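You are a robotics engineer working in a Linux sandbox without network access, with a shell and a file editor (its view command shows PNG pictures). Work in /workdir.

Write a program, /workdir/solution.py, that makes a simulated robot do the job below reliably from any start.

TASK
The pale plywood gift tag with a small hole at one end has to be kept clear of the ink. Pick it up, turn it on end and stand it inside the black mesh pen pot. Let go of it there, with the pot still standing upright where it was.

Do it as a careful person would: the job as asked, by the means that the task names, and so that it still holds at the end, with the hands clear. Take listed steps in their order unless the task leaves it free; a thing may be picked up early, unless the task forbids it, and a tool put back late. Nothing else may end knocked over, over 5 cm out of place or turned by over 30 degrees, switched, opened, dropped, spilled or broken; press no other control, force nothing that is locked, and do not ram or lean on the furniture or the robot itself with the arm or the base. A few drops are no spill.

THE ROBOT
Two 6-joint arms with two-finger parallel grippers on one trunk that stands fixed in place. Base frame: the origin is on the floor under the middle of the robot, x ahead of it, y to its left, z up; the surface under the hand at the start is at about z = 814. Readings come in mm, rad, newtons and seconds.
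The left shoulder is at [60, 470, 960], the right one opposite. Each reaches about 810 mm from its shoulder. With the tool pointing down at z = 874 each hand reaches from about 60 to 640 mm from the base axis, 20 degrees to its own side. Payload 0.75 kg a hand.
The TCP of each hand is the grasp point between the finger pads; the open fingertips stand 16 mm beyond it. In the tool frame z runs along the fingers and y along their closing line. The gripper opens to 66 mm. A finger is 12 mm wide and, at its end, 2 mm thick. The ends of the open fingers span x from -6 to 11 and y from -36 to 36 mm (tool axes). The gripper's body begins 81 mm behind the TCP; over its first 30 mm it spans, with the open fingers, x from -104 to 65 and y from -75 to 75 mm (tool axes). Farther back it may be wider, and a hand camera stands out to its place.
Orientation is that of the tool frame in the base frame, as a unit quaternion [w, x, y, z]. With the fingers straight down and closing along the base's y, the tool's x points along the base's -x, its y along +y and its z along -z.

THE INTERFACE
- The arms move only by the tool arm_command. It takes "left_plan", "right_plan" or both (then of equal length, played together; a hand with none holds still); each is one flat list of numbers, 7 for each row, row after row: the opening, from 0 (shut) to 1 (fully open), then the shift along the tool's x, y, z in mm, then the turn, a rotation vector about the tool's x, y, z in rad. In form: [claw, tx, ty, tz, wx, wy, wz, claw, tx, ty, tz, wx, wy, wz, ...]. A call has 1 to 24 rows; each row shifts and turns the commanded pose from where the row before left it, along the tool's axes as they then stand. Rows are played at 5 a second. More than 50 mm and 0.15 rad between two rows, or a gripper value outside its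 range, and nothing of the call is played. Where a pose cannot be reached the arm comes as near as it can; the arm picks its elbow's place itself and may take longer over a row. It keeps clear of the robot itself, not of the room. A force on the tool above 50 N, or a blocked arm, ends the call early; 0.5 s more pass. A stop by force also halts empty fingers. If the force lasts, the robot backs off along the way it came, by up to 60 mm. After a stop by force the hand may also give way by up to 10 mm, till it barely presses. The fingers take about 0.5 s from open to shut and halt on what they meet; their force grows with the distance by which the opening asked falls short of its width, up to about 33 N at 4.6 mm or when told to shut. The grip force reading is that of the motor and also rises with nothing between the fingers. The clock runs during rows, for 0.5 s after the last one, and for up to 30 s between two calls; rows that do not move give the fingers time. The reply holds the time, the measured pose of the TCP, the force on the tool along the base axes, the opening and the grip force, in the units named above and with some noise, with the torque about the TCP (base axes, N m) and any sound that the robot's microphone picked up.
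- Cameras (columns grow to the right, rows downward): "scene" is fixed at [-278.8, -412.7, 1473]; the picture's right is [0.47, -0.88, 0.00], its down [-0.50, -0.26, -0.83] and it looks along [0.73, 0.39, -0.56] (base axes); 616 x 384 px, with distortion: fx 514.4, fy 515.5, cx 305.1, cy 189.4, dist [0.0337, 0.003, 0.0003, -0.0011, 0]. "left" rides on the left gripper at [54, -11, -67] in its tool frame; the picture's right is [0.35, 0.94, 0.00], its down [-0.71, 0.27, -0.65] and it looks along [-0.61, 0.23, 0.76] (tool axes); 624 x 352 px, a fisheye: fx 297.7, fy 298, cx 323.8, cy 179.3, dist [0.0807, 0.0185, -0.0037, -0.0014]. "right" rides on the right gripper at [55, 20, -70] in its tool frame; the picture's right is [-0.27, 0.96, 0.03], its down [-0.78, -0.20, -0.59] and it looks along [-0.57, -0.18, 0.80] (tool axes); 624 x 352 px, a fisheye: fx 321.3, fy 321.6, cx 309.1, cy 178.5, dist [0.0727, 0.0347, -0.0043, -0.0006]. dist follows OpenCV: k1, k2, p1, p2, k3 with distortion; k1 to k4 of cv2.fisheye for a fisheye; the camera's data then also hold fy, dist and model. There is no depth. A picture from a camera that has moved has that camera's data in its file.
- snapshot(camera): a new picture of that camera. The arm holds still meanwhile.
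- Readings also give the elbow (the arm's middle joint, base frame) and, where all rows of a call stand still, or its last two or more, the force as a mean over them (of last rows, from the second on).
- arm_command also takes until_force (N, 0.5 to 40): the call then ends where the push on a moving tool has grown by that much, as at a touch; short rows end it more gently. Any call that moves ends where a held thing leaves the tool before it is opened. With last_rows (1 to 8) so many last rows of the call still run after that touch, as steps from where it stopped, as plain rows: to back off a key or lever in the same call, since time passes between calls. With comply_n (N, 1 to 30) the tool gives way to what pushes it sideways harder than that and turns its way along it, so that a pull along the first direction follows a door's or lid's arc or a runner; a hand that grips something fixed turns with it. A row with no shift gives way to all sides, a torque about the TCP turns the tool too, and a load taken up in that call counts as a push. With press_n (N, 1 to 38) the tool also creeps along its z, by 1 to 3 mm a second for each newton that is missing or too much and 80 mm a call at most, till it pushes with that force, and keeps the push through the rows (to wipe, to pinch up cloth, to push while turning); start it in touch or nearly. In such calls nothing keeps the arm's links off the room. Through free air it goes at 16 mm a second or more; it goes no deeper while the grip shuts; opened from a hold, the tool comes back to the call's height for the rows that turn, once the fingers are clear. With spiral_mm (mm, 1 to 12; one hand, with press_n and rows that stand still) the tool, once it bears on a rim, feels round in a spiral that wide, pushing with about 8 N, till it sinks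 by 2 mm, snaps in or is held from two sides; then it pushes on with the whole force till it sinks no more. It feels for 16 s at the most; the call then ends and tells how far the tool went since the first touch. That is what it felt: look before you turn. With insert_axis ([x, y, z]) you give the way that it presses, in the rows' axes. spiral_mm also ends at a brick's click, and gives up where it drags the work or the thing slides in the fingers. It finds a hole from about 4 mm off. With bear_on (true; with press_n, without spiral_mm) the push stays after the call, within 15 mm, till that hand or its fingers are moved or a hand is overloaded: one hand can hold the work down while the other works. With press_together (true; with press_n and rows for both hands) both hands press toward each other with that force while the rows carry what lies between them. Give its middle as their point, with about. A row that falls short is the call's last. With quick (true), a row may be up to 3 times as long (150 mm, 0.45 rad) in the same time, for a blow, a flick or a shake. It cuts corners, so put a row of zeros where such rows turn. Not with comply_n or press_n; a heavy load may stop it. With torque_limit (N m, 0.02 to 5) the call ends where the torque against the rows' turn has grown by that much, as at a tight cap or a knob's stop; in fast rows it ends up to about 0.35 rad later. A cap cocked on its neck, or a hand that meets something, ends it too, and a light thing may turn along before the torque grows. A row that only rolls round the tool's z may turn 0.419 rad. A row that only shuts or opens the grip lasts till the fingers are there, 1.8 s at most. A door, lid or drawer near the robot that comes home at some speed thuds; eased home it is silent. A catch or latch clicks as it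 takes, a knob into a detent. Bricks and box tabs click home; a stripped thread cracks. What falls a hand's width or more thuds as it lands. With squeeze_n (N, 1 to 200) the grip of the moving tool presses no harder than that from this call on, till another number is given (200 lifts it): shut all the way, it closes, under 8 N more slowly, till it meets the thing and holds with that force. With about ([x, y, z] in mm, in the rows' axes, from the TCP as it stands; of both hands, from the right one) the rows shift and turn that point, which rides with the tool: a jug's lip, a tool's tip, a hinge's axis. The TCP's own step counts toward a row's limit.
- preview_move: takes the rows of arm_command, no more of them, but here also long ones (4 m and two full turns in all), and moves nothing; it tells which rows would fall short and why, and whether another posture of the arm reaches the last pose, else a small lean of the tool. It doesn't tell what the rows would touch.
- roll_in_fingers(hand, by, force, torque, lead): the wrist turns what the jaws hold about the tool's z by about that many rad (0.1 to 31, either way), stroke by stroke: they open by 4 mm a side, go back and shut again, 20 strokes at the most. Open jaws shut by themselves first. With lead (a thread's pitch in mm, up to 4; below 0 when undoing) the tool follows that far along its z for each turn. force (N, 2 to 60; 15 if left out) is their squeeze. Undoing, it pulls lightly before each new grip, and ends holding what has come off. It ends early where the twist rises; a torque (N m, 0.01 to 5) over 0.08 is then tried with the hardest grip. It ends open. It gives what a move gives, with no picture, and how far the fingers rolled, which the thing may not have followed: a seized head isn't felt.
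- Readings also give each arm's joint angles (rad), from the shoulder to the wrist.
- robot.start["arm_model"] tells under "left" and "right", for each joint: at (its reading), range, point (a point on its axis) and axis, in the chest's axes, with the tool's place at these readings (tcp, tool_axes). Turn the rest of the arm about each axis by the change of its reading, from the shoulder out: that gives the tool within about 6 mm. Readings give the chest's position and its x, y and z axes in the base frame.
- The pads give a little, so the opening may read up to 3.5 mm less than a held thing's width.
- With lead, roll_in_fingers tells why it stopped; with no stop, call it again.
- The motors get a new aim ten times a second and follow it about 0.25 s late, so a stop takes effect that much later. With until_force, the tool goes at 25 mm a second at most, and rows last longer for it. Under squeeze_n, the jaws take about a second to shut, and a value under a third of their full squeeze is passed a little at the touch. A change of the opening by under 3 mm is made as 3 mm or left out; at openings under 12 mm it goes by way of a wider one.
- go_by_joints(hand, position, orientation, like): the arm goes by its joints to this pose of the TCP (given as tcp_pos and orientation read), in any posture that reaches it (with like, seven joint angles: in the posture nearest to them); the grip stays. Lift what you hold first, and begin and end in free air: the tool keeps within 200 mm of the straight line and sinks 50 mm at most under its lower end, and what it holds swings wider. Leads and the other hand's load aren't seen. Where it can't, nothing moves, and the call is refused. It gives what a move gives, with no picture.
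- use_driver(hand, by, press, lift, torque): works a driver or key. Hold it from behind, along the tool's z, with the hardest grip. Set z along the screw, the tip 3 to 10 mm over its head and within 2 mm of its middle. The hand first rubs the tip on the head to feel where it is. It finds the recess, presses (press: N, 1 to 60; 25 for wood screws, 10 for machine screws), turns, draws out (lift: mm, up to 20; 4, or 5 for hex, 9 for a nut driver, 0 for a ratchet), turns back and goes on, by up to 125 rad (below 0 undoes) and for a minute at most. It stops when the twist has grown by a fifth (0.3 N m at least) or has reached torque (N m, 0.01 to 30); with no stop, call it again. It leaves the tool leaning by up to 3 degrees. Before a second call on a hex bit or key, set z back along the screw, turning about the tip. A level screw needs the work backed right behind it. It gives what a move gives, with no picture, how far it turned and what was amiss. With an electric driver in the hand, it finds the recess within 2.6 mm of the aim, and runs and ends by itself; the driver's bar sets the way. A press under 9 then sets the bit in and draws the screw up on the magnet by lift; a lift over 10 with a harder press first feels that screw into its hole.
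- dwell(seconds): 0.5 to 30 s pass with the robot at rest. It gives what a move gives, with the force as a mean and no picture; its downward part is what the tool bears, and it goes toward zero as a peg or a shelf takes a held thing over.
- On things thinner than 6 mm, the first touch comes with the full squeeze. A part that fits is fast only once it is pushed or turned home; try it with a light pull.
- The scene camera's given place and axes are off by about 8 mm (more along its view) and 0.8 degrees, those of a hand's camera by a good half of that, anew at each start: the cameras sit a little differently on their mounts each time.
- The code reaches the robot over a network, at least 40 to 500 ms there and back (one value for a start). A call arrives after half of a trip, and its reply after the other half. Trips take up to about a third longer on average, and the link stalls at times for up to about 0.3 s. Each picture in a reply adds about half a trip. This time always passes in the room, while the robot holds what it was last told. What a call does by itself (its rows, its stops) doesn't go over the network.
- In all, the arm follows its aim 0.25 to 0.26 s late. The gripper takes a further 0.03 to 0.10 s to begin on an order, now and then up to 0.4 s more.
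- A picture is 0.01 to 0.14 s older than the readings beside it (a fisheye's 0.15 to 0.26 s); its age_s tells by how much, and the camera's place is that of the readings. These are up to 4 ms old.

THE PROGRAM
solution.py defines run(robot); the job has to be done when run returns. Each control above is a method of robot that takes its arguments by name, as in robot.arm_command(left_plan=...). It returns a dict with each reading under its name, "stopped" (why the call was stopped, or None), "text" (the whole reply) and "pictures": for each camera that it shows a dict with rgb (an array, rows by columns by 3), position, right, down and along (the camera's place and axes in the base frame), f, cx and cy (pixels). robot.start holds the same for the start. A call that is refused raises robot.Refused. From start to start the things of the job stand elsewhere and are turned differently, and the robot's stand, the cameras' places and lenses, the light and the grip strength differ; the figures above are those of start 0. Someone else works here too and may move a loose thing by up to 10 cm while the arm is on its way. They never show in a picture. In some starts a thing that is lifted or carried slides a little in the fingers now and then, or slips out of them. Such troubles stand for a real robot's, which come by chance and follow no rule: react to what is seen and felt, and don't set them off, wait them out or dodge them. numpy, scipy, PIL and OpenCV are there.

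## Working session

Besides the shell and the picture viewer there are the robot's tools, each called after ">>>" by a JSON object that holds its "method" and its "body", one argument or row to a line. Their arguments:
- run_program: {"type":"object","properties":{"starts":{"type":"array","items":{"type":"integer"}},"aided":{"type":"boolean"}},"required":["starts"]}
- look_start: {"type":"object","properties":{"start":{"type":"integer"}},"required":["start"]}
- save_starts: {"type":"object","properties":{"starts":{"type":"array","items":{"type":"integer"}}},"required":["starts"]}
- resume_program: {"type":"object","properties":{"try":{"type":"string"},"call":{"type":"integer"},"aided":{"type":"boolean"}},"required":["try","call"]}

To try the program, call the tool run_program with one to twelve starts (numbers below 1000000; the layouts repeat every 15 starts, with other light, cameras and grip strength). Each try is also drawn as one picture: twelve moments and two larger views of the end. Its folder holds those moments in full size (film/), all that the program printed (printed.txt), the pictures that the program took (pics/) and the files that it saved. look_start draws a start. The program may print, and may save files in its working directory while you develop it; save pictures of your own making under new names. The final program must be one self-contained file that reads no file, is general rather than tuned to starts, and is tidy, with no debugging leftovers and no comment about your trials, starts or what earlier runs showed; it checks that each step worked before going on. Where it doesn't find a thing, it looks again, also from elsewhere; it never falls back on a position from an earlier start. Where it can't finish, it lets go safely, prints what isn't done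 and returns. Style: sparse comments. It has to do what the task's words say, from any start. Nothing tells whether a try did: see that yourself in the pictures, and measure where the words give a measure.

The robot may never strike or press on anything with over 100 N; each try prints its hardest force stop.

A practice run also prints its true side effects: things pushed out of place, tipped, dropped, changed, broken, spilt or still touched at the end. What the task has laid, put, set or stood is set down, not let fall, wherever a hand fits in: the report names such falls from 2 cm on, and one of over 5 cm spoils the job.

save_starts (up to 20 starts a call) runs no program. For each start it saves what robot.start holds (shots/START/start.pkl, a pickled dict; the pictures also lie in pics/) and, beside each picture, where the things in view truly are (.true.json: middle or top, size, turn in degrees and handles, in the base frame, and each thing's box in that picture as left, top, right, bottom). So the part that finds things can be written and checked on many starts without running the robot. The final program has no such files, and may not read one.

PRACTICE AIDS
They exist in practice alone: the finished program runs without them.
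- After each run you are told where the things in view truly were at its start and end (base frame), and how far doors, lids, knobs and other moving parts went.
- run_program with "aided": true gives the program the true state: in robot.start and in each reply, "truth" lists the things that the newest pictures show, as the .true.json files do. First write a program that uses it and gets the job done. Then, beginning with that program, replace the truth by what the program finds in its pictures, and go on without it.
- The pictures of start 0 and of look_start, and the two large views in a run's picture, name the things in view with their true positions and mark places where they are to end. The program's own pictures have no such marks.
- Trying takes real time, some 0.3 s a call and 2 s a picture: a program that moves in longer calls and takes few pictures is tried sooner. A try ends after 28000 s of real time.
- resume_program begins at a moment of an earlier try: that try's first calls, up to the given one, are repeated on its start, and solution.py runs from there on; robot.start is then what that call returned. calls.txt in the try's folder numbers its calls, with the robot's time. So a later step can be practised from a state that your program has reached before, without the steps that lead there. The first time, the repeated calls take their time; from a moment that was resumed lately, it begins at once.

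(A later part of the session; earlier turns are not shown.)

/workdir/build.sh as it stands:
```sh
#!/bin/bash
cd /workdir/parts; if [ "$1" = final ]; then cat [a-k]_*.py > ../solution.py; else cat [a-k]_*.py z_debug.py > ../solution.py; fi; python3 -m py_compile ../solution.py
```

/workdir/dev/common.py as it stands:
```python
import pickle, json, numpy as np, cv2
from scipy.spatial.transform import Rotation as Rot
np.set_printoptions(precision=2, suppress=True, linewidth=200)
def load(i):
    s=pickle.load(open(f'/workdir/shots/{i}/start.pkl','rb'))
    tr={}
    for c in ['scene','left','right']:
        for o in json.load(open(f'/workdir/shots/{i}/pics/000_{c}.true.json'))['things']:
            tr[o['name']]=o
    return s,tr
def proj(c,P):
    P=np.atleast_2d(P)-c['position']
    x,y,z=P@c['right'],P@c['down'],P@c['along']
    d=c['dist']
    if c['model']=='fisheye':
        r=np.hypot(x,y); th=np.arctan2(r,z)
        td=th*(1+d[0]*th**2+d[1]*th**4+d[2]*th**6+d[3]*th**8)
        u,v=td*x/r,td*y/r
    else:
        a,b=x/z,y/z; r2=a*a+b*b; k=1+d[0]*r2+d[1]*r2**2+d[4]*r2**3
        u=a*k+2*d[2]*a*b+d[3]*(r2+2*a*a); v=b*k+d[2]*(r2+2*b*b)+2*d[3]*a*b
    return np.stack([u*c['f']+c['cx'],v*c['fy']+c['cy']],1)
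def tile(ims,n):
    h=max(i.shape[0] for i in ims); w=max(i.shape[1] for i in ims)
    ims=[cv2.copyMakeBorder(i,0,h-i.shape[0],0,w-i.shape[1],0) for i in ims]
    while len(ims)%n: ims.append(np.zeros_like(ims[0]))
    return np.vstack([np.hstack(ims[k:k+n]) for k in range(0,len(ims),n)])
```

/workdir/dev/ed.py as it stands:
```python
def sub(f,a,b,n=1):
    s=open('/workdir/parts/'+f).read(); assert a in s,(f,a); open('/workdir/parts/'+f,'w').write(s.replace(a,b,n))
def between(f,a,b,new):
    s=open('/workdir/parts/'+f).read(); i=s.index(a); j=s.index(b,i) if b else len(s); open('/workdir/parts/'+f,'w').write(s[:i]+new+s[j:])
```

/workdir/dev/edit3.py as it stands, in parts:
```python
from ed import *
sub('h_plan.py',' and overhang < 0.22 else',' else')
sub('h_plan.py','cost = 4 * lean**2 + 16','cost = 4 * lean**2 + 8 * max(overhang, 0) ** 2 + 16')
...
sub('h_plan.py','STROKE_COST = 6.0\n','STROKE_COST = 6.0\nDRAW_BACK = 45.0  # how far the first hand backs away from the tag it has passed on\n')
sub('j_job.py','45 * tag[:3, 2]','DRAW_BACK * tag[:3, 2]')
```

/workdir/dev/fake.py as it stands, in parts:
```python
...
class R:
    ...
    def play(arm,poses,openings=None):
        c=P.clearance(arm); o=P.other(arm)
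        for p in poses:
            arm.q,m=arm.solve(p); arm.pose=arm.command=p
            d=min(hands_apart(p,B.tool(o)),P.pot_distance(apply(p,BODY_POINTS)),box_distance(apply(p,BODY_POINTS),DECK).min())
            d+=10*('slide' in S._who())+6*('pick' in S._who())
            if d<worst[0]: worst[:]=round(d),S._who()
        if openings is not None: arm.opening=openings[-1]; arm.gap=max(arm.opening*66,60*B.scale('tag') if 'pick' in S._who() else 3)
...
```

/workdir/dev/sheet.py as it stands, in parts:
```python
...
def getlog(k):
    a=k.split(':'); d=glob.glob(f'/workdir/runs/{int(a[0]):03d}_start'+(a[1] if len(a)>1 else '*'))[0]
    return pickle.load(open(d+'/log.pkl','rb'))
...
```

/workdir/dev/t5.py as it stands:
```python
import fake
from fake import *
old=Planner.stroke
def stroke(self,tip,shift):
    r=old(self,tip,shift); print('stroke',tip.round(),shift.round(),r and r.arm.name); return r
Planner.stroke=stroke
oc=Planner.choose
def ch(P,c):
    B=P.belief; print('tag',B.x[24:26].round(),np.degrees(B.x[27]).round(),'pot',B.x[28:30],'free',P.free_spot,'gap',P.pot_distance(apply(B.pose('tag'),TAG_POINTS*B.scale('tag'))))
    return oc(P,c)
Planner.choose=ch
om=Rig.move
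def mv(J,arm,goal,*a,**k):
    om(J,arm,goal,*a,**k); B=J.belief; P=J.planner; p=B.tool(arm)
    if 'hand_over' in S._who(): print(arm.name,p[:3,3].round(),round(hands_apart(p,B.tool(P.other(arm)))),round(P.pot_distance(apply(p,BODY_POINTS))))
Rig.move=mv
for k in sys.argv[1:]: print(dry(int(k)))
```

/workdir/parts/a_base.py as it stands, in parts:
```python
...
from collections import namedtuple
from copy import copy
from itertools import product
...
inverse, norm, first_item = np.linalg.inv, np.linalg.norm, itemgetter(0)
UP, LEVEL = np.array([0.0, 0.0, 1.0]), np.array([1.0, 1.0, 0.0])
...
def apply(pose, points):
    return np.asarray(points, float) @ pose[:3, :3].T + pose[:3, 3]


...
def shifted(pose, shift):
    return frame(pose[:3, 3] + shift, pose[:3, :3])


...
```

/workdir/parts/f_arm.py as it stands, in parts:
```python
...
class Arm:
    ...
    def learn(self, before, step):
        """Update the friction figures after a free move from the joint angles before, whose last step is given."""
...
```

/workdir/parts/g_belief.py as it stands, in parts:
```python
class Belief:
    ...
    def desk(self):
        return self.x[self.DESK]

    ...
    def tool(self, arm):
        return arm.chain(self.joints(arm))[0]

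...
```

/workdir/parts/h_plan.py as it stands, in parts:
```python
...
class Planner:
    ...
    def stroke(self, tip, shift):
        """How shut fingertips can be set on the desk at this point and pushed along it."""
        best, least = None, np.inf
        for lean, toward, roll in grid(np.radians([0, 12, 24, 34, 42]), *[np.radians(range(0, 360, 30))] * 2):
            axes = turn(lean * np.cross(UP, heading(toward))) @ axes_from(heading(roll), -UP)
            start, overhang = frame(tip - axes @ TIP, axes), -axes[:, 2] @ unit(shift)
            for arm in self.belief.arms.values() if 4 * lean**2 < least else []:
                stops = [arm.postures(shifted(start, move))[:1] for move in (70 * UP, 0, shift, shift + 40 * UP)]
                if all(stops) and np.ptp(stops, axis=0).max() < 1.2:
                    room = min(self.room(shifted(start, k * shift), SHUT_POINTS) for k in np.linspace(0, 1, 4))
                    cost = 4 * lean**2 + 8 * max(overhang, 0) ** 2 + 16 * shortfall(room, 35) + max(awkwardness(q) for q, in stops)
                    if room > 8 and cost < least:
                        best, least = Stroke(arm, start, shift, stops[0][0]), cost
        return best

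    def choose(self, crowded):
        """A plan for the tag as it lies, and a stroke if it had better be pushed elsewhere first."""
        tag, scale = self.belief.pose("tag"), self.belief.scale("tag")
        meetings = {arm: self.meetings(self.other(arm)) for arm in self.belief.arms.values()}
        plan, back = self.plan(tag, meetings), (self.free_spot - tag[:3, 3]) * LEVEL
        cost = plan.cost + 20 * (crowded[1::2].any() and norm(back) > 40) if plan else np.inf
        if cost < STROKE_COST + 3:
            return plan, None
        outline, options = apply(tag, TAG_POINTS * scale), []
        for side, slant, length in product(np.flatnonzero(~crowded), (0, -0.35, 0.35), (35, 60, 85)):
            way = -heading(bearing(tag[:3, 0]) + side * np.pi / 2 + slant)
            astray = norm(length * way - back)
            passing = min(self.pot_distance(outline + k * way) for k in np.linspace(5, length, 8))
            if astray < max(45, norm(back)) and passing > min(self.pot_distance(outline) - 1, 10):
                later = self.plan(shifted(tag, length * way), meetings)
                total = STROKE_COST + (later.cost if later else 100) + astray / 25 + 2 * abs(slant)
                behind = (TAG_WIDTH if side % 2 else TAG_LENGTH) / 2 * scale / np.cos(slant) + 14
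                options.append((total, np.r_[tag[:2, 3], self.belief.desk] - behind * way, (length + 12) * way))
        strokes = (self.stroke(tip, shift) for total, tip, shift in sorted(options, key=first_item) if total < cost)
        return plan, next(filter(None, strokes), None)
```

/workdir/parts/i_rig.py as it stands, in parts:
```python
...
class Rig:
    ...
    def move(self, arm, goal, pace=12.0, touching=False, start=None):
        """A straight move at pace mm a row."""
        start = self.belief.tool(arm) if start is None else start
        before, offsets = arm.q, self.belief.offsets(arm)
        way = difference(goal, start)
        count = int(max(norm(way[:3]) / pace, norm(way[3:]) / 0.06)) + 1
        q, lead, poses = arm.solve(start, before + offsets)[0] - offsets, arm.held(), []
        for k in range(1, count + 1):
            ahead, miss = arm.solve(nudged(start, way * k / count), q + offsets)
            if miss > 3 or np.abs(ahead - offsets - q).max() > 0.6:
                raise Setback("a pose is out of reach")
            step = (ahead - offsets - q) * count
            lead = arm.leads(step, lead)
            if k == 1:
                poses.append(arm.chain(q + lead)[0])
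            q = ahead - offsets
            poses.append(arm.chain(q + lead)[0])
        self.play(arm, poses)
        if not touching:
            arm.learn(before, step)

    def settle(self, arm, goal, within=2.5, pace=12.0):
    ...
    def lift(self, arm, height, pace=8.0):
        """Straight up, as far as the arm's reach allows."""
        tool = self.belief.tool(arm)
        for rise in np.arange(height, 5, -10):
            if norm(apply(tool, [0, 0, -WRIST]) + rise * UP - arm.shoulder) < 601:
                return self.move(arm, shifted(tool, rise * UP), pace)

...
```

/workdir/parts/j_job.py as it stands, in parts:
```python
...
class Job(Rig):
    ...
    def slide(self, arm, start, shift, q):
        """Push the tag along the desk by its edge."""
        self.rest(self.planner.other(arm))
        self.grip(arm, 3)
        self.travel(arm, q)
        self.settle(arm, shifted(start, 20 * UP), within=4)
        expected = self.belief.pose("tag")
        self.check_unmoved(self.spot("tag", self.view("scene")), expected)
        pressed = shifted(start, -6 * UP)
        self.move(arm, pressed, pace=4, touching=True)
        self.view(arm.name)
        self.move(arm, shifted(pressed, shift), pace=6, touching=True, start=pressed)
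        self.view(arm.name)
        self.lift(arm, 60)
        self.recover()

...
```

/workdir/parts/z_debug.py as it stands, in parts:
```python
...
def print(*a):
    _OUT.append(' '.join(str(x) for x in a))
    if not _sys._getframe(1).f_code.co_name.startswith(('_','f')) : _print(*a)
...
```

>>> {"method": "run_program", "body": {
  "starts": [5,8,9],
  "aided": true
}}

```text
start 5: the program ran to its end; ended at 131 s after 60 calls; force stops 0; side effects: none; picture: runs/018_start5/film.png
truly, at the start (base frame, mm): plywood gift tag middle [428.0, 41.0, 726.0], turned 156.0 degrees; pen pot middle [434.0, -177.0, 771.0], turned -48.0 degrees; long acrylic block middle [546.0, -297.0, 736.0], turned -59.0 degrees; poppy field cling stamp middle [546.0, -297.0, 726.0], turned 121.0 degrees; stamp cleaner spray trigger middle [464.0, -574.0, 896.0], turned to -0.0 degrees (shut 0.0, open 20.0); wooden heart stamp middle [509.0, 198.0, 735.0], turned -59.0 degrees; stamp scrub pad middle [587.0, -473.0, 732.0], turned -63.0 degrees
truly, at the end (base frame, mm): plywood gift tag middle [432.0, 43.0, 726.0], turned 162.0 degrees; pen pot middle [434.0, -177.0, 771.0], turned -48.0 degrees; wooden heart stamp middle [509.0, 198.0, 735.0], turned -59.0 degrees; long acrylic block middle [546.0, -297.0, 736.0], turned -59.0 degrees; poppy field cling stamp middle [546.0, -297.0, 726.0], turned 121.0 degrees; grid paper middle [707.0, 74.0, 728.0], its own corners [[592.0, 290.0, 728.0], [556.0, -119.0, 728.0], [821.0, -142.0, 728.0], [857.0, 267.0, 728.0]], 100% lying open
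truly, parts that move: stamp cleaner spray trigger turns from 0 (shut) to 20 (open) degrees: -0 at the start, -0 to -0 on the way, -0 at the end; poppy stamp case lid turns from 0 (shut) to 184 (open) degrees: -0 at the start, -0 to -0 on the way, -0 at the end
st):
  File "solution.py", line 1458, in run
    try: _run(_Spy(robot))
         ~~~~^^^^^^^^^^^^^
  File "solution.py", line 1368, in run
    job.attempt()
    ~~~~~~~~~~~^^
  File "solution.py", line 1332, in attempt
    self.pick(self.plan)
    ~~~~~~~~~^^^^^^^^^^^
  File "solution.py", line 1478, in _stop
    def _stop(*a): raise RuntimeError
                   ^^^^^^^^^^^^^^^^^^
RuntimeError

start 8: the program ran to its end; ended at 143 s after 59 calls; force stops 1, the hardest at 50 N; side effects: none; picture: runs/018_start8/film.png
truly, at the start (base frame, mm): plywood gift tag middle [456.0, 142.0, 727.0], turned -48.0 degrees; pen pot middle [419.0, -1.0, 771.0], turned -121.0 degrees; wooden heart stamp middle [385.0, 278.0, 736.0], turned -67.0 degrees
truly, at the end (base frame, mm): plywood gift tag middle [428.0, 159.0, 727.0], turned -39.0 degrees; pen pot middle [419.0, -1.0, 771.0], turned -121.0 degrees; wooden heart stamp middle [385.0, 278.0, 736.0], turned -67.0 degrees; long acrylic block middle [555.0, -266.0, 736.0], turned -32.0 degrees; grid paper middle [709.0, 126.0, 728.0], its own corners [[581.0, 334.0, 728.0], [572.0, -75.0, 728.0], [837.0, -81.0, 728.0], [846.0, 328.0, 728.0]], 100% lying open; poppy field cling stamp middle [556.0, -267.0, 727.0], turned 148.0 degrees; white card strip middle [724.0, 124.0, 730.0], its own corners [[700.0, 191.0, 730.0], [695.0, 59.0, 730.0], [749.0, 57.0, 730.0], [754.0, 189.0, 731.0]], 100% lying open
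truly, parts that move: stamp cleaner spray trigger turns from 0 (shut) to 20 (open) degrees: -0 at the start, -0 to -0 on the way, -0 at the end; poppy stamp case lid turns from 0 (shut) to 184 (open) degrees: -0 at the start, -0 to -0 on the way, -0 at the end
Setback: stopped in row 5 (left hand): the force on the tool passed its limit at 50 N (the readings are from after the stop); the commanded pose is now the measured one
st):
  File "solution.py", line 1458, in run
    try: _run(_Spy(robot))
         ~~~~^^^^^^^^^^^^^
  File "solution.py", line 1368, in run
    job.attempt()
    ~~~~~~~~~~~^^
  File "solution.py", line 1332, in attempt
    self.pick(self.plan)
    ~~~~~~~~~^^^^^^^^^^^
  File "solution.py", line 1478, in _stop
    def _stop(*a): raise RuntimeError
                   ^^^^^^^^^^^^^^^^^^
RuntimeError

start 9: the program ran to its end; ended at 29 s after 13 calls; force stops 0; side effects: none; picture: runs/018_start9/film.png
truly, at the start (base frame, mm): plywood gift tag middle [503.0, 22.0, 805.0], turned -92.0 degrees; pen pot middle [392.0, -103.0, 855.0], turned 179.0 degrees; wooden heart stamp middle [440.0, 206.0, 815.0], turned -30.0 degrees
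truly, at the end (base frame, mm): plywood gift tag middle [503.0, 22.0, 805.0], turned -92.0 degrees; pen pot middle [392.0, -103.0, 855.0], turned 179.0 degrees; wooden heart stamp middle [440.0, 206.0, 815.0], turned -30.0 degrees; grid paper middle [761.0, 58.0, 807.0], its own corners [[598.0, 272.0, 807.0], [632.0, -178.0, 807.0], [924.0, -156.0, 807.0], [890.0, 294.0, 807.0]], 100% lying open; wheat ear cling stamp middle [737.0, 280.0, 810.0], turned 15.0 degrees; dragonfly cling stamp middle [760.0, 218.0, 811.0], turned -75.0 degrees
truly, parts that move: stamp cleaner spray trigger turns from 0 (shut) to 20 (open) degrees: -0 at the start, -0 to -0 on the way, -0 at the end
st):
  File "solution.py", line 1458, in run
    try: _run(_Spy(robot))
         ~~~~^^^^^^^^^^^^^
  File "solution.py", line 1368, in run
    job.attempt()
    ~~~~~~~~~~~^^
  File "solution.py", line 1332, in attempt
    self.pick(self.plan)
    ~~~~~~~~~^^^^^^^^^^^
  File "solution.py", line 1478, in _stop
    def _stop(*a): raise RuntimeError
                   ^^^^^^^^^^^^^^^^^^
RuntimeError
```

```bash
cd /workdir; for s in 5 8 9; do echo == $s; grep -h "FORCED\|TRUE\|move.*slide\|STOP" runs/018_start$s/dbg.txt | cut -c1-170; done; cd dev; python3 sheet.py 0.7 18:5 14,15 18:8 6,7
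```

```text
== 5
FORCED ('left', array([21.5, 48.7, -0. ]), array([ 0.2, -0. , -1. ]), array([1. , 0. , 0.2])) [False False False False]
   move c18 left prepare/slide miss [ 1.3 -2.3  3.4 -0.5 -0.2 -0. ] F [ 0.7 -0.7  4.7] gap 2.1 held [ 2. -2. -1. -3. -3.  1.]
[5] TRUE pot [434.0, -177.0, 771.0] 0 tag [ -6. 218. -45.] tilt 0 z [725.0, 728.0]
   move c20 left prepare/slide miss [-0.7  1.8  6.2  0.4 -0.2 -0.3] F [-11.2  17.5  17. ] gap 0.4 held [ 1.  8. -9. -0. -7.  2.]
[6] TRUE pot [434.0, -177.0, 771.0] 0 tag [ -6. 218. -45.] tilt 0 z [725.0, 728.0]
   move c22 left prepare/slide miss [ 0.2 -4.   6.3 -0.6 -0.8 -0.8] F [ 11.  -17.7  -0.7] gap 1.9 held [ -5. -14.   0.   1.   2.  -2.]
[7] TRUE pot [434.0, -177.0, 771.0] 0 tag [  9. 253. -45.] tilt 0 z [725.0, 728.0]
   move c24 left prepare/slide miss [ -1.9   5.8 -10.4   1.1   0.4  -0. ] F [ 0.1 -0.2 -8.6] gap 2.1 held [ -0. -27. -11.   3.   5.  -4.]
   move c25 left slide/recover miss [-1.  -0.5  0.2 -0.3  0.1 -0.2] F [ 0.6  0.5 -7.8] gap 2.1 held [ -0. -25. -15.  -0.   9.  -2.]
FORCED ('left', array([-17.8, -50.3,  -0. ]), array([ 0.,  0., -1.]), array([1., 0., 0.])) [False False False False]
   move c41 left prepare/slide miss [ 1.  -3.9  2.2 -0.7 -0.3  0.2] F [ 2.2 -3.1  5.4] gap 2.1 held [-2. -4.  1.  2. -4. -2.]
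   move c42 left prepare/slide miss [-0.4  0.2 -0.2 -0.2  0.2  0.3] F [-0.6 -0.1  3. ] gap 2.1 held [-1. -3. -0. -5.  2. -2.]
[13] TRUE pot [434.0, -177.0, 771.0] 0 tag [ 10. 256. -45.] tilt 0 z [725.0, 728.0]
   move c44 left prepare/slide miss [ 1.  -0.9  4.7 -0.2 -0.3 -0.5] F [-13.5  12.3  10.6] gap 1.7 held [ 0.  2. -8. -4. -6.  2.]
[14] TRUE pot [434.0, -177.0, 771.0] 0 tag [ 10. 256. -45.] tilt 0 z [725.0, 728.0]
   move c46 left prepare/slide miss [ 9.   8.9  4.8  0.6 -0.8  0.6] F [-16.1  23.5  11.4] gap 0.4 held [ 10.   3. -11.   7.  -1.   2.]
[15] TRUE pot [434.0, -177.0, 771.0] 0 tag [  0. 224. -45.] tilt 0 z [725.0, 728.0]
   move c48 left prepare/slide miss [-0.7 -0.6 -0.4 -0.2  0.2 -0.2] F [ 0.2 -0.8 -8.2] gap 2.1 held [  1. -29.  -8.  -1.   2.   1.]
   move c49 left slide/recover miss [ 0.   0.1 -0.7  0.  -0.   0.2] F [ 0.5 -0.1 -8.1] gap 2.1 held [  1. -29.  -9.  -1.   3.  -1.]
== 8
FORCED ('left', array([-30.3,  34.2,  -0. ]), array([-0.1, -0.2, -1. ]), array([-0.5, -0.8,  0.2])) [False False False False]
   move c17 left prepare/slide miss [0.6 2.3 0.5 0.3 0.1 0.1] F [-18.5  12.9   5.4] gap 2.1 held [-0. -4. -6.  3. -3.  0.]
[5] TRUE pot [419.0, -1.0, 771.0] 0 tag [ 37. 143. -44.] tilt 0 z [725.0, 729.0]
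   move c19 left prepare/slide miss [1.3 1.6 8.6 0.2 0.1 0.3] F [-30.6  23.5  18.6] gap 1.8 held [  3.   4.  -4.   5. -15.  -4.]
[6] TRUE pot [419.0, -1.0, 771.0] 0 tag [ 37. 143. -44.] tilt 0 z [725.0, 729.0]
   move c21 left prepare/slide miss [ 4.8 -7.   8.4 -1.1 -0.9 -0. ] F [ 19.  -14.8  -3.1] gap 1.2 held [ -2. -20.   9.  -2.  -4.   2.]
[7] TRUE pot [419.0, -1.0, 771.0] 0 tag [ 10. 159. -44.] tilt 0 z [725.0, 729.0]
   move c23 left prepare/slide miss [-2.2  0.7 -3.8  0.2  0.7 -0. ] F [-1.7  0.1 -8.1] gap 2.1 held [ -0. -27.  -6.  -1.  -0.   4.]
   move c24 left slide/recover miss [ 1.1 -0.1 -0.8  0.  -0.2  0.2] F [ 0.7 -0.9 -8.4] gap 2.1 held [ -0. -28.  -6.   0.   2.   2.]
FORCED ('left', array([ 34. , -27.7,  -0. ]), array([ 0.,  0., -1.]), array([1., 0., 0.])) [False False False False]
   move c40 left prepare/slide miss [ 0.9 -1.   2.1 -0.3  0.1  0.9] F [ 2.6 -2.5  4.4] gap 2.3 held [ 2. -2.  2.  0. -4.  1.]
[13] TRUE pot [419.0, -1.0, 771.0] 0 tag [  9. 160. -44.] tilt 0 z [725.0, 729.0]
   move c42 left prepare/slide miss [-0.6 -1.1  5.2  0.1 -0.  -0.7] F [-12.7   9.   17.3] gap 1.2 held [  1.   5.  -4.  -2. -12.   0.]
[14] TRUE pot [419.0, -1.0, 771.0] 0 tag [  9. 160. -44.] tilt 0 z [725.0, 729.0]
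  STOP 44 prepare/slide stopped in row 5 (left hand): the force on the tool passed its limit at 50 N (the readings are from after the stop); the commanded pose is now the
== 9
FORCED None [False False False False]
```

View /workdir/pics/sheet.png

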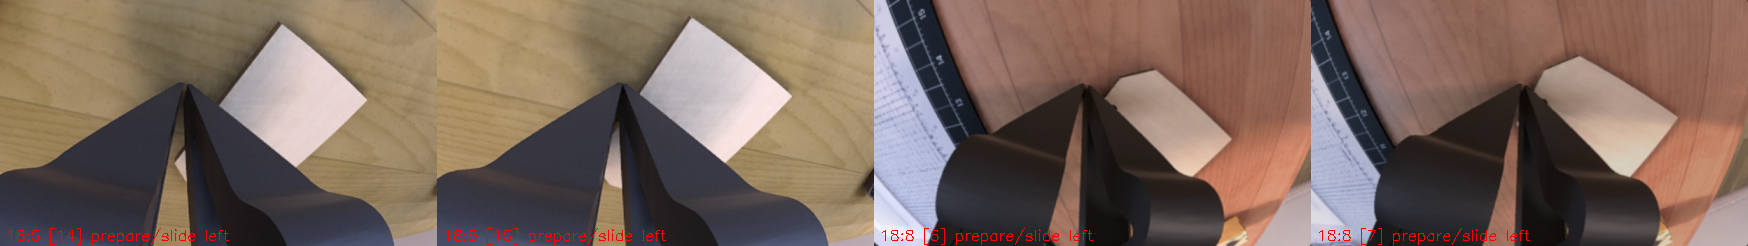

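```bash
cd /workdir; cat > dev/forces.py <<'E'
import re,glob,sys,numpy as np
for pat in sys.argv[1:]:
  for d in sorted(glob.glob(f'/workdir/runs/{pat}*/dbg.txt')):
    best=(0,'')
    for l in open(d):
        m=re.search(r'(\S+) miss .* F \[(.*?)\]',l)
        if m: best=max(best,(round(np.linalg.norm([float(x) for x in m[2].split()])),m[1]))
    print(d.split('/')[-2],*best,end=' | ')
E
python3 dev/forces.py 012 016 017
```

```text
012_start0 24 attempt/pick | 012_start10 35 attempt/insert | 012_start11 33 attempt/hand_over | 012_start12 29 attempt/hand_over | 012_start13 31 attempt/hand_over | 012_start14 32 attempt/hand_over | 012_start3 30 attempt/hand_over | 012_start4 29 attempt/pick | 012_start6 35 attempt/hand_over | 012_start7 31 attempt/hand_over | 012_start8 31 prepare/slide | 012_start9 39 attempt/pick | 016_start0 34 attempt/pick | 016_start1 30 attempt/pick | 016_start11 35 attempt/hand_over | 016_start12 43 attempt/pick | 017_start10 35 prepare/slide | 017_start3 36 prepare/slide | 017_start7 29 prepare/slide | 
```

```bash
cd /workdir/dev; cd ..; ./build.sh; cd dev; python3 - <<'E'
from sheet import *
np.set_printoptions(precision=2)
for k,i in (('17:3',6),('17:3',14),('17:10',14),('17:7',14)):
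    e=getlog(k)[i]; T,g=e[5]['left']; print(k,i,'up in tool',T[2,:3],g,S.apply(T,S.TIP))
E
python3 sheet.py 0.7 17:10 14,15 17:7 14,15; grep -h "move.*prepare/slide" ../runs/017_start{3,7,10}/dbg.txt | cut -c1-120
```

```text
17:3 6 up in tool [ 0.13  0.16 -0.98] 4.2 [344.57 110.   716.33]
17:3 14 up in tool [ 0.12  0.17 -0.98] 4.5 [342.95 112.22 713.76]
17:10 14 up in tool [-0.18  0.12 -0.98] 6.2 [350.94  13.15 739.25]
17:7 14 up in tool [-0.2   0.01 -0.98] 6.0 [329.43 191.84 736.69]
   move c18 left prepare/slide miss [ 0.3 -0.7  0.   0.1  0.2  0.3] F [-8.9 10.8  7.5] gap 5.9 held [ 3. -4. -6. -0. -3.
   move c20 left prepare/slide miss [ 5.  -6.3 17.2 -1.2 -0.9  0.3] F [-12.7  13.9  26.8] gap 4.2 held [  3.  16.  -3.  
   move c22 left prepare/slide miss [ -9.4 -12.   14.4  -0.6   0.2  -0.6] F [-24.8  12.9  23.2] gap 2.5 held [-16.  13. 
   move c24 left prepare/slide miss [-0.6  1.  -4.   0.7  0.2  0.5] F [ 2.2 -2.3 -8.9] gap 5.9 held [ -1. -28.  -5.   2.
   move c41 left prepare/slide miss [ 2.1 -0.7  0.8 -0.4 -0.5 -0. ] F [-3.4  5.3  5.9] gap 5.9 held [ 2. -1. -8.  2.  1.
   move c43 left prepare/slide miss [ 3.3 -4.3 14.2 -0.9 -0.6  0.2] F [-10.6  13.9  25.6] gap 4.5 held [ 2. 17. -7.  2. 
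   move c45 left prepare/slide miss [-9.5 -9.4 11.7 -0.4  0.8 -0.6] F [-22.8  13.1  21.4] gap 2.8 held [-13.  13. -10.  
   move c47 left prepare/slide miss [-0.6  0.4  0.   0.   0.5 -0. ] F [ 1.8 -1.9 -8.3] gap 5.9 held [ -0. -27.  -6.  -2.
   move c18 left prepare/slide miss [ 1.5  0.1 -0.7  0.1  0.5  0.3] F [-11.9   9.6   5.4] gap 6.2 held [-0. -3. -3.  1. 
   move c20 left prepare/slide miss [ 2.5 -0.5  7.3 -0.2 -0.4 -0.2] F [ 2.8 -0.4 15.2] gap 6.8 held [  2.   4.   3.   3.
   move c22 left prepare/slide miss [-8.1 -6.   6.5 -0.2  0.6 -0.8] F [-16.9   8.8  11.3] gap 6.0 held [-9.  6. -9. -5. 
   move c24 left prepare/slide miss [-3.3  1.5 -5.7  0.4  1.1 -0.6] F [-1.8  0.9 -7.9] gap 6.2 held [ -0. -29.  -4.  -2.
   move c41 left prepare/slide miss [ 1.7 -1.1  0.9  0.1 -0.1  0.3] F [ 3.1 -1.3  5.6] gap 6.0 held [ 2. -2.  5.  5. -8.
   move c43 left prepare/slide miss [-0.1 -2.5 10.  -0.5 -0.6 -0.2] F [-7.3  8.  26.5] gap 6.0 held [ -1.  13.   2.   6.
   move c45 left prepare/slide miss [-0.9 -1.5  7.3 -0.2  0.1 -0.1] F [-16.5  15.2  18. ] gap 6.7 held [ 0.  6. -4. -2. 
   move c47 left prepare/slide miss [ 0.3 -0.5 -1.9  0.2 -0.1 -0.3] F [-0.8  0.8 -9.3] gap 6.0 held [ -0. -31.  -2.   2.
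   move c18 left prepare/slide miss [ 1.1 -0.8  2.4 -0.   0.1  0.3] F [-4.8  6.8  5.6] gap 6.0 held [ 1. -1. -5.  6. -5.
   move c20 left prepare/slide miss [ 0.7 -1.7  5.9 -0.6 -0.2  0.1] F [ 3.6 -0.8 14.1] gap 6.8 held [ 1.  6. -3.  3. -4.
   move c22 left prepare/slide miss [-19.5 -13.6   6.2  -0.4   1.3  -1.4] F [-26.6  19.3  12.8] gap 7.4 held [-21.   3. 
   move c24 left prepare/slide miss [ -2.8   2.8 -10.3   0.9   1.    0.4] F [ 0.8 -2.1 -8.2] gap 6.0 held [ -2. -29.  -6
   move c40 left prepare/slide miss [ 0.1 -2.4  3.1 -0.4  0.   0.3] F [ 2.9 -4.2  4.4] gap 6.2 held [-1. -2. -2.  2. -2.
   move c42 left prepare/slide miss [ 5.2 -4.8  9.  -1.  -0.5  0.1] F [-4.1  6.1 11.4] gap 6.2 held [-2.  3.  1.  0. -7.
   move c44 left prepare/slide miss [ 4.7 -0.2  9.1 -0.8 -0.5 -0. ] F [-11.8  19.8  11.8] gap 6.2 held [  3.   9. -12.  
   move c46 left prepare/slide miss [-1.   0.8  0.6  0.1  0.2 -0.3] F [-1.6  1.7 -8.1] gap 6.2 held [ -1. -28. -11.  -0.
```

View /workdir/pics/sheet.png

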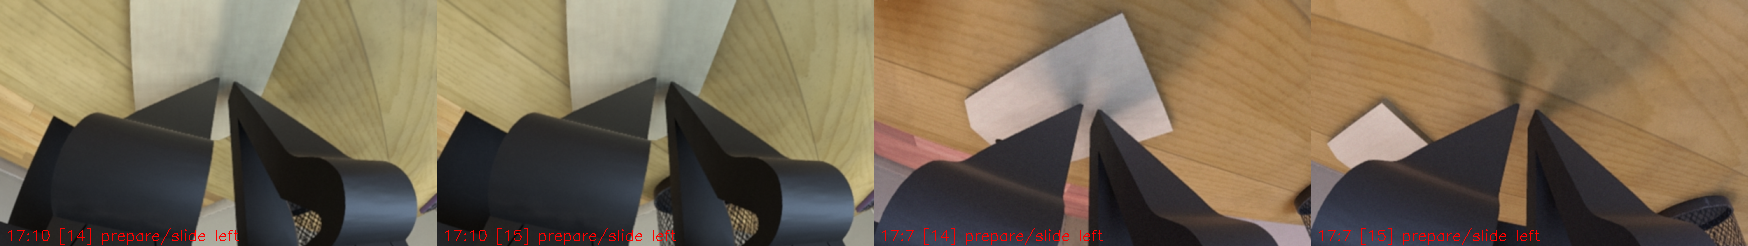

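```bash
cd /workdir/dev; cat > edit4.py <<'E'
from ed import *
sub('h_plan.py','''(length + 12) * way))
''','''(length + 12) * way))
                options.append((total + 30, tag[:3, 3] + 18 * way, length * way))  # drawn by its face, which may skid
''')
sub('h_plan.py','set on the desk at this point and pushed along it.','set down at this point and moved along the desk.')
between('j_job.py','        pressed = shifted(start, -6 * UP)','        self.lift(arm, 60)','''        self.move(arm, shifted(start, -5 * UP), pace=4, touching=True)
        down = shifted(self.belief.tool(arm), -2 * UP)
        self.move(arm, shifted(down, shift), pace=6, touching=True, start=down)
''')
sub('j_job.py','''        self.lift(arm, 60)
''','')
sub('i_rig.py','''        self.play(arm, poses)
        if not touching:
            arm.learn(before, step)
''','''        if touching:
            with suppress(Setback):
                self.play(arm, poses)
        else:
            self.play(arm, poses)
            arm.learn(before, step)
''')
sub('i_rig.py','"""A straight move at pace mm a row."""','"""A straight move at pace mm a row. One that is meant to touch something may be stopped short."""')
sub('a_base.py','from copy import copy','from contextlib import suppress\nfrom copy import copy')
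E
python3 edit4.py; cd ..; ./build.sh; cd dev; export OMP_NUM_THREADS=1; python3 fake.py 0 15 | cut -c1-150;  python3 t5.py 143 | grep -v None
```

```text
0 0 ok [35, 'attempt/hand_over'] 22 [380.  -6.] slid PLAN 2 left lean 6 along 0 room 42 end -1 tilt 24 at [ 50. -31. 155.] pinch 0 crowd (array([False
1 1 ok [23, 'attempt/pick'] 1 [400.  29.]  PLAN 3 left lean 6 along 0 room 27 end 1 tilt 24 at [ 35.  -0. 155.] pinch 10 crowd (array([False, False, F
2 2 ok [26, 'attempt/insert'] 1 [434.  93.]  PLAN 6 left lean 6 along 0 room 39 end -1 tilt 24 at [ 35.   0. 155.] pinch 25 crowd (array([False, False
3 3 ok [32, 'attempt/pick'] 2 [330. 117.]  PLAN 5 left lean 12 along 0 room 26 end -1 tilt 36 at [ 36.  -1. 190.] pinch 5 crowd (array([False, False, 
4 4 ok [30, 'attempt/pick'] 1 [323.  75.]  PLAN 8 left lean 18 along -18 room 24 end 1 tilt 36 at [ 86.  -1. 190.] pinch 0 crowd (array([False, False,
5 5 ok [35, 'attempt/hand_over'] 1 [428.  41.]  PLAN 2 left lean 6 along 0 room 42 end -1 tilt 24 at [ 35. -61. 155.] pinch 0 crowd (array([False, Fal
6 6 ok [40, 'attempt/insert'] 1 [433. -16.]  PLAN 3 left lean 18 along 0 room 27 end -1 tilt 24 at [ 36.  -1. 189.] pinch 0 crowd (array([False, False
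7 7 ok [35, 'attempt/hand_over'] 1 [382. 143.]  PLAN 3 left lean 6 along 0 room 42 end -1 tilt 36 at [ 36. -61. 155.] pinch 0 crowd (array([False, Fal
8 8 ok [34, 'attempt/hand_over'] 1 [456. 142.]  PLAN 5 left lean 6 along 0 room 31 end 1 tilt 36 at [ 36. -60. 155.] pinch 10 crowd (array([False, Fal
9 9 ok [39, 'attempt/insert'] 1 [503.  22.]  PLAN 6 left lean 18 along 0 room 27 end 1 tilt 48 at [ 35.   0. 190.] pinch 0 crowd (array([False, False,
10 10 ok [30, 'attempt/pick'] 1 [350. -20.]  PLAN 2 left lean 12 along 0 room 29 end 1 tilt 12 at [ 36.  -1. 155.] pinch 0 crowd (array([False, False,
11 11 ok [23, 'attempt/pick'] 2 [351. 117.]  PLAN 5 left lean 12 along 0 room 24 end 1 tilt 36 at [ 35.  -0. 156.] pinch 5 crowd (array([False, False,
12 12 ok [35, 'attempt/hand_over'] 2 [331. 185.]  PLAN 5 left lean 6 along 0 room 42 end 1 tilt 48 at [ 85. -60. 156.] pinch 0 crowd (array([False, Fa
13 13 ok [40, 'attempt/insert'] 1 [437.  23.]  PLAN 4 left lean 18 along 0 room 27 end 1 tilt 24 at [ 35. -61. 189.] pinch 0 crowd (array([False, Fals
14 14 ok [35, 'attempt/hand_over'] 2 [285.  94.]  PLAN 3 left lean 6 along 0 room 29 end 1 tilt 24 at [ 86. -61. 155.] pinch 0 crowd (array([False, Fa
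15 of 15 slid 1 time 22
no first plan 0
tag [476.  62.] -35.0 pot [419.  -1.] free [456.  142.  728.8] gap 17.184611941392383
stroke [480.  79. 729.] [22. 82. -0.] left
tag [494. 132.] -35.0 pot [419.  -1.] free [456.  142.  728.8] gap 85.75359020837334
right [477.  71. 958.] 42 131
right [477.  71. 918.] 34 91
left [457. 130. 886.] 79 122
right [467.  19. 948.] 124 121
(143, 8, 'ok', [33, 'prepare/slide'], 8, array([494., 132.]), 'slid', 'PLAN 5 left lean 6 along 0 room 37 end 1 tilt 36 at [ -3. -51. 155.] pinch 10 crowd (array([False, False, False, False]),) ', ['no plan', 'PLAN 5 l'])
```

>>> {"method": "run_program", "body": {
  "starts": [105,106,107,108,109,110,111,112]
}}

```text
start 105: the program ran to its end; ended at 238 s after 81 calls; force stops 0; side effects: none; picture: runs/019_start105/film.png
truly, at the start (base frame, mm): plywood gift tag middle [395.0, -38.0, 817.0], turned -155.0 degrees; pen pot middle [272.0, -187.0, 867.0], turned -6.0 degrees; plate of the stamping platform middle [634.0, 629.0, 831.0], turned to -0.2 degrees (shut 0.0, open 108.0); long acrylic block middle [590.0, -361.0, 827.0], turned -85.0 degrees; wooden heart stamp middle [434.0, 182.0, 827.0], turned -89.0 degrees; butterfly cling stamp middle [639.0, 629.0, 825.0], turned 89.0 degrees; poppy field cling stamp middle [590.0, -362.0, 816.0], turned 95.0 degrees; stamping platform middle [647.0, 629.0, 826.0], turned -91.0 degrees; wheat ear cling stamp middle [688.0, 297.0, 822.0], turned 10.0 degrees; stamp scrub pad middle [561.0, -553.0, 822.0], turned -81.0 degrees
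truly, at the end (base frame, mm): plywood gift tag middle [273.0, -184.0, 867.0], turned 170.0 degrees; pen pot middle [273.0, -185.0, 867.0], turned -6.0 degrees; long acrylic block middle [590.0, -361.0, 827.0], turned -85.0 degrees; poppy field cling stamp middle [590.0, -362.0, 816.0], turned 95.0 degrees; wooden heart stamp middle [434.0, 182.0, 827.0], turned -89.0 degrees; stamp cleaner spray trigger middle [566.0, -707.0, 1007.0], turned to -0.0 degrees (shut 0.0, open 20.0); stamp scrub pad middle [561.0, -553.0, 822.0], turned -81.0 degrees; wheat ear cling stamp middle [688.0, 297.0, 822.0], turned 10.0 degrees
truly, parts that move: plate of the stamping platform turns from 0 (shut) to 108 (open) degrees: -0.2 at the start, -0.2 to -0.2 on the way, -0.2 at the end; stamp cleaner spray trigger turns from 0 (shut) to 20 (open) degrees: -0 at the start, -0 to -0 on the way, -0 at the end; poppy stamp case lid turns from 0 (shut) to 184 (open) degrees: -0 at the start, -0 to -0 on the way, -0 at the end
The tag stands in the pen pot.

start 106: the program ran to its end; ended at 164 s after 76 calls; force stops 0; side effects: none; picture: runs/019_start106/film.png
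truly, at the start (base frame, mm): plywood gift tag middle [400.0, 29.0, 787.0], turned -22.0 degrees; pen pot middle [471.0, -103.0, 835.0], turned 29.0 degrees; wooden heart stamp middle [386.0, 162.0, 796.0], turned -64.0 degrees; long acrylic block middle [650.0, -405.0, 797.0], turned -32.0 degrees
truly, at the end (base frame, mm): plywood gift tag middle [473.0, -100.0, 835.0], turned 132.0 degrees; pen pot middle [472.0, -102.0, 835.0], turned 29.0 degrees; wooden heart stamp middle [386.0, 162.0, 796.0], turned -64.0 degrees; long acrylic block middle [650.0, -405.0, 797.0], turned -32.0 degrees; poppy field cling stamp middle [650.0, -405.0, 786.0], turned 148.0 degrees
truly, parts that move: plate of the stamping platform turns from 0 (shut) to 108 (open) degrees: -0.2 at the start, -0.2 to -0.2 on the way, -0.2 at the end; poppy stamp case lid turns from 0 (shut) to 184 (open) degrees: -0 at the start, -0 to -0 on the way, -0 at the end
Setback: the tag isn't seen where it was
The tag stands in the pen pot.

start 107: the program ran to its end; ended at 139 s after 59 calls; force stops 0; side effects: none; picture: runs/019_start107/film.png
truly, at the start (base frame, mm): plywood gift tag middle [434.0, 93.0, 797.0], turned 31.0 degrees; pen pot middle [501.0, -51.0, 846.0], turned -116.0 degrees; wooden heart stamp middle [386.0, 268.0, 807.0], turned -96.0 degrees
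truly, at the end (base frame, mm): plywood gift tag middle [503.0, -49.0, 846.0], turned 134.0 degrees; pen pot middle [501.0, -51.0, 846.0], turned -116.0 degrees; wooden heart stamp middle [386.0, 268.0, 807.0], turned -96.0 degrees; stamp cleaner spray trigger middle [660.0, -638.0, 983.0], turned to -0.0 degrees (shut 0.0, open 20.0); long acrylic block middle [638.0, -309.0, 807.0], turned -64.0 degrees; poppy field cling stamp middle [638.0, -310.0, 797.0], turned 116.0 degrees
truly, parts that move: stamp cleaner spray trigger turns from 0 (shut) to 20 (open) degrees: -0 at the start, -0 to -0 on the way, -0 at the end; poppy stamp case lid turns from 0 (shut) to 184 (open) degrees: -0 at the start, -0 to -0 on the way, -0 at the end
The tag stands in the pen pot.

start 108: the program ran to its end; ended at 148 s after 57 calls; force stops 0; side effects: none; picture: runs/019_start108/film.png
truly, at the start (base frame, mm): plywood gift tag middle [330.0, 117.0, 710.0], turned -176.0 degrees; pen pot middle [386.0, -14.0, 753.0], turned -101.0 degrees; wooden heart stamp middle [380.0, 256.0, 719.0], turned -65.0 degrees
truly, at the end (base frame, mm): plywood gift tag middle [389.0, -12.0, 753.0], turned 144.0 degrees; pen pot middle [386.0, -14.0, 753.0], turned -101.0 degrees; stamp cleaner spray trigger middle [503.0, -617.0, 874.0], turned to -0.0 degrees (shut 0.0, open 20.0); wooden heart stamp middle [380.0, 256.0, 719.0], turned -65.0 degrees; stamp scrub pad middle [467.0, -471.0, 715.0], turned -53.0 degrees; long acrylic block middle [504.0, -310.0, 719.0], turned -57.0 degrees
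truly, parts that move: stamp cleaner spray trigger turns from 0 (shut) to 20 (open) degrees: -0 at the start, -0 to -0 on the way, -0 at the end; poppy stamp case lid turns from 0 (shut) to 184 (open) degrees: -0 at the start, -0 to -0 on the way, -0 at the end
The tag stands in the pen pot.

start 109: the program ran to its end; ended at 828 s after 303 calls; force stops 0; side effects: tag was dropped, not set down; picture: runs/019_start109/film.png
truly, at the start (base frame, mm): plywood gift tag middle [323.0, 76.0, 714.0], turned -17.0 degrees; pen pot middle [345.0, -32.0, 758.0], turned -131.0 degrees; wooden heart stamp middle [351.0, 223.0, 723.0], turned -126.0 degrees; long acrylic block middle [531.0, -215.0, 723.0], turned -119.0 degrees; poppy field cling stamp middle [531.0, -215.0, 714.0], turned 61.0 degrees
truly, at the end (base frame, mm): plywood gift tag middle [559.0, 65.0, 717.0], turned -57.0 degrees; pen pot middle [345.0, -32.0, 758.0], turned -131.0 degrees; stamp cleaner spray trigger middle [532.0, -463.0, 879.0], turned to -0.0 degrees (shut 0.0, open 20.0); stamp cleaner spray middle [547.0, -488.0, 816.0], turned -59.0 degrees; wooden heart stamp middle [351.0, 223.0, 723.0], turned -126.0 degrees
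truly, parts that move: stamp cleaner spray trigger turns from 0 (shut) to 20 (open) degrees: -0 at the start, -0 to -0 on the way, -0 at the end; poppy stamp case lid turns from 0 (shut) to 184 (open) degrees: -0 at the start, -0 to -0 on the way, -0 at the end
Setback: the tag isn't seen where it was
Setback: stopped in row 16 (left hand): the held thing left the tool; the commanded pose is now the measured one
Setback: the tag wasn't found
Setback: the tag wasn't found
Setback: the tag wasn't found
Setback: the tag wasn't found
Setback: the tag wasn't found
Setback: the tag wasn't found
Setback: the tag wasn't found
Not done: the tag isn't known to stand in the pen pot.

start 110: the program ran to its end; ended at 125 s after 57 calls; force stops 0; side effects: none; picture: runs/019_start110/film.png
truly, at the start (base frame, mm): plywood gift tag middle [428.0, 41.0, 726.0], turned 156.0 degrees; pen pot middle [434.0, -177.0, 771.0], turned -48.0 degrees; wooden heart stamp middle [509.0, 198.0, 735.0], turned -59.0 degrees; long acrylic block middle [546.0, -297.0, 736.0], turned -59.0 degrees; poppy field cling stamp middle [546.0, -297.0, 726.0], turned 121.0 degrees; stamp cleaner spray trigger middle [464.0, -574.0, 896.0], turned to -0.0 degrees (shut 0.0, open 20.0)
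truly, at the end (base frame, mm): plywood gift tag middle [436.0, -176.0, 771.0], turned 128.0 degrees; pen pot middle [434.0, -177.0, 771.0], turned -48.0 degrees; stamp cleaner spray trigger middle [464.0, -574.0, 896.0], turned to -0.0 degrees (shut 0.0, open 20.0); stamp cleaner spray middle [486.0, -593.0, 831.0], turned -41.0 degrees; long acrylic block middle [546.0, -297.0, 736.0], turned -59.0 degrees
truly, parts that move: stamp cleaner spray trigger turns from 0 (shut) to 20 (open) degrees: -0 at the start, -0 to -0 on the way, -0 at the end; poppy stamp case lid turns from 0 (shut) to 184 (open) degrees: -0 at the start, -0 to -0 on the way, -0 at the end
The tag stands in the pen pot.

start 111: the program ran to its end; ended at 156 s after 72 calls; force stops 0; side effects: none; picture: runs/019_start111/film.png
truly, at the start (base frame, mm): plywood gift tag middle [433.0, -16.0, 719.0], turned 89.0 degrees; pen pot middle [348.0, -126.0, 763.0], turned -121.0 degrees; long acrylic block middle [535.0, -332.0, 728.0], turned -53.0 degrees; poppy field cling stamp middle [535.0, -332.0, 718.0], turned 127.0 degrees; wooden heart stamp middle [448.0, 150.0, 727.0], turned -132.0 degrees; stamp cleaner spray trigger middle [556.0, -653.0, 888.0], turned to -0.0 degrees (shut 0.0, open 20.0)
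truly, at the end (base frame, mm): plywood gift tag middle [350.0, -125.0, 763.0], turned 140.0 degrees; pen pot middle [348.0, -126.0, 763.0], turned -121.0 degrees; stamp cleaner spray trigger middle [556.0, -653.0, 888.0], turned to -0.0 degrees (shut 0.0, open 20.0); long acrylic block middle [535.0, -332.0, 728.0], turned -53.0 degrees; poppy field cling stamp middle [535.0, -332.0, 718.0], turned 127.0 degrees
truly, parts that move: stamp cleaner spray trigger turns from 0 (shut) to 20 (open) degrees: -0 at the start, -0 to -0 on the way, -0 at the end; poppy stamp case lid turns from 0 (shut) to 184 (open) degrees: -0 at the start, -0 to -0 on the way, -0 at the end
Setback: the tag isn't seen where it was
The tag stands in the pen pot.

start 112: the program ran to its end; ended at 202 s after 82 calls; force stops 0; side effects: none; picture: runs/019_start112/film.png
truly, at the start (base frame, mm): plywood gift tag middle [382.0, 143.0, 733.0], turned 138.0 degrees; pen pot middle [323.0, -37.0, 778.0], turned 132.0 degrees; wooden heart stamp middle [386.0, 273.0, 742.0], turned -109.0 degrees; long acrylic block middle [519.0, -307.0, 743.0], turned -48.0 degrees; poppy field cling stamp middle [519.0, -308.0, 733.0], turned 132.0 degrees
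truly, at the end (base frame, mm): plywood gift tag middle [325.0, -37.0, 778.0], turned -27.0 degrees; pen pot middle [323.0, -37.0, 778.0], turned 132.0 degrees; stamp cleaner spray trigger middle [458.0, -581.0, 903.0], turned to -0.0 degrees (shut 0.0, open 20.0); stamp cleaner spray middle [476.0, -604.0, 839.0], turned -53.0 degrees; wooden heart stamp middle [386.0, 273.0, 742.0], turned -109.0 degrees; long acrylic block middle [519.0, -307.0, 743.0], turned -48.0 degrees; poppy field cling stamp middle [519.0, -308.0, 733.0], turned 132.0 degrees; stamp scrub pad middle [529.0, -477.0, 739.0], turned -101.0 degrees
truly, parts that move: stamp cleaner spray trigger turns from 0 (shut) to 20 (open) degrees: -0 at the start, -0 to -0 on the way, -0 at the end; poppy stamp case lid turns from 0 (shut) to 184 (open) degrees: -0 at the start, -0 to -0 on the way, -0 at the end; plate of the stamping platform turns from 0 (shut) to 108 (open) degrees: -0.2 at the start, -0.2 to -0.2 on the way, -0.2 at the end
Setback: stopped in row 7 (left hand): the held thing left the tool; the commanded pose is now the measured one
The tag stands in the pen pot.
```

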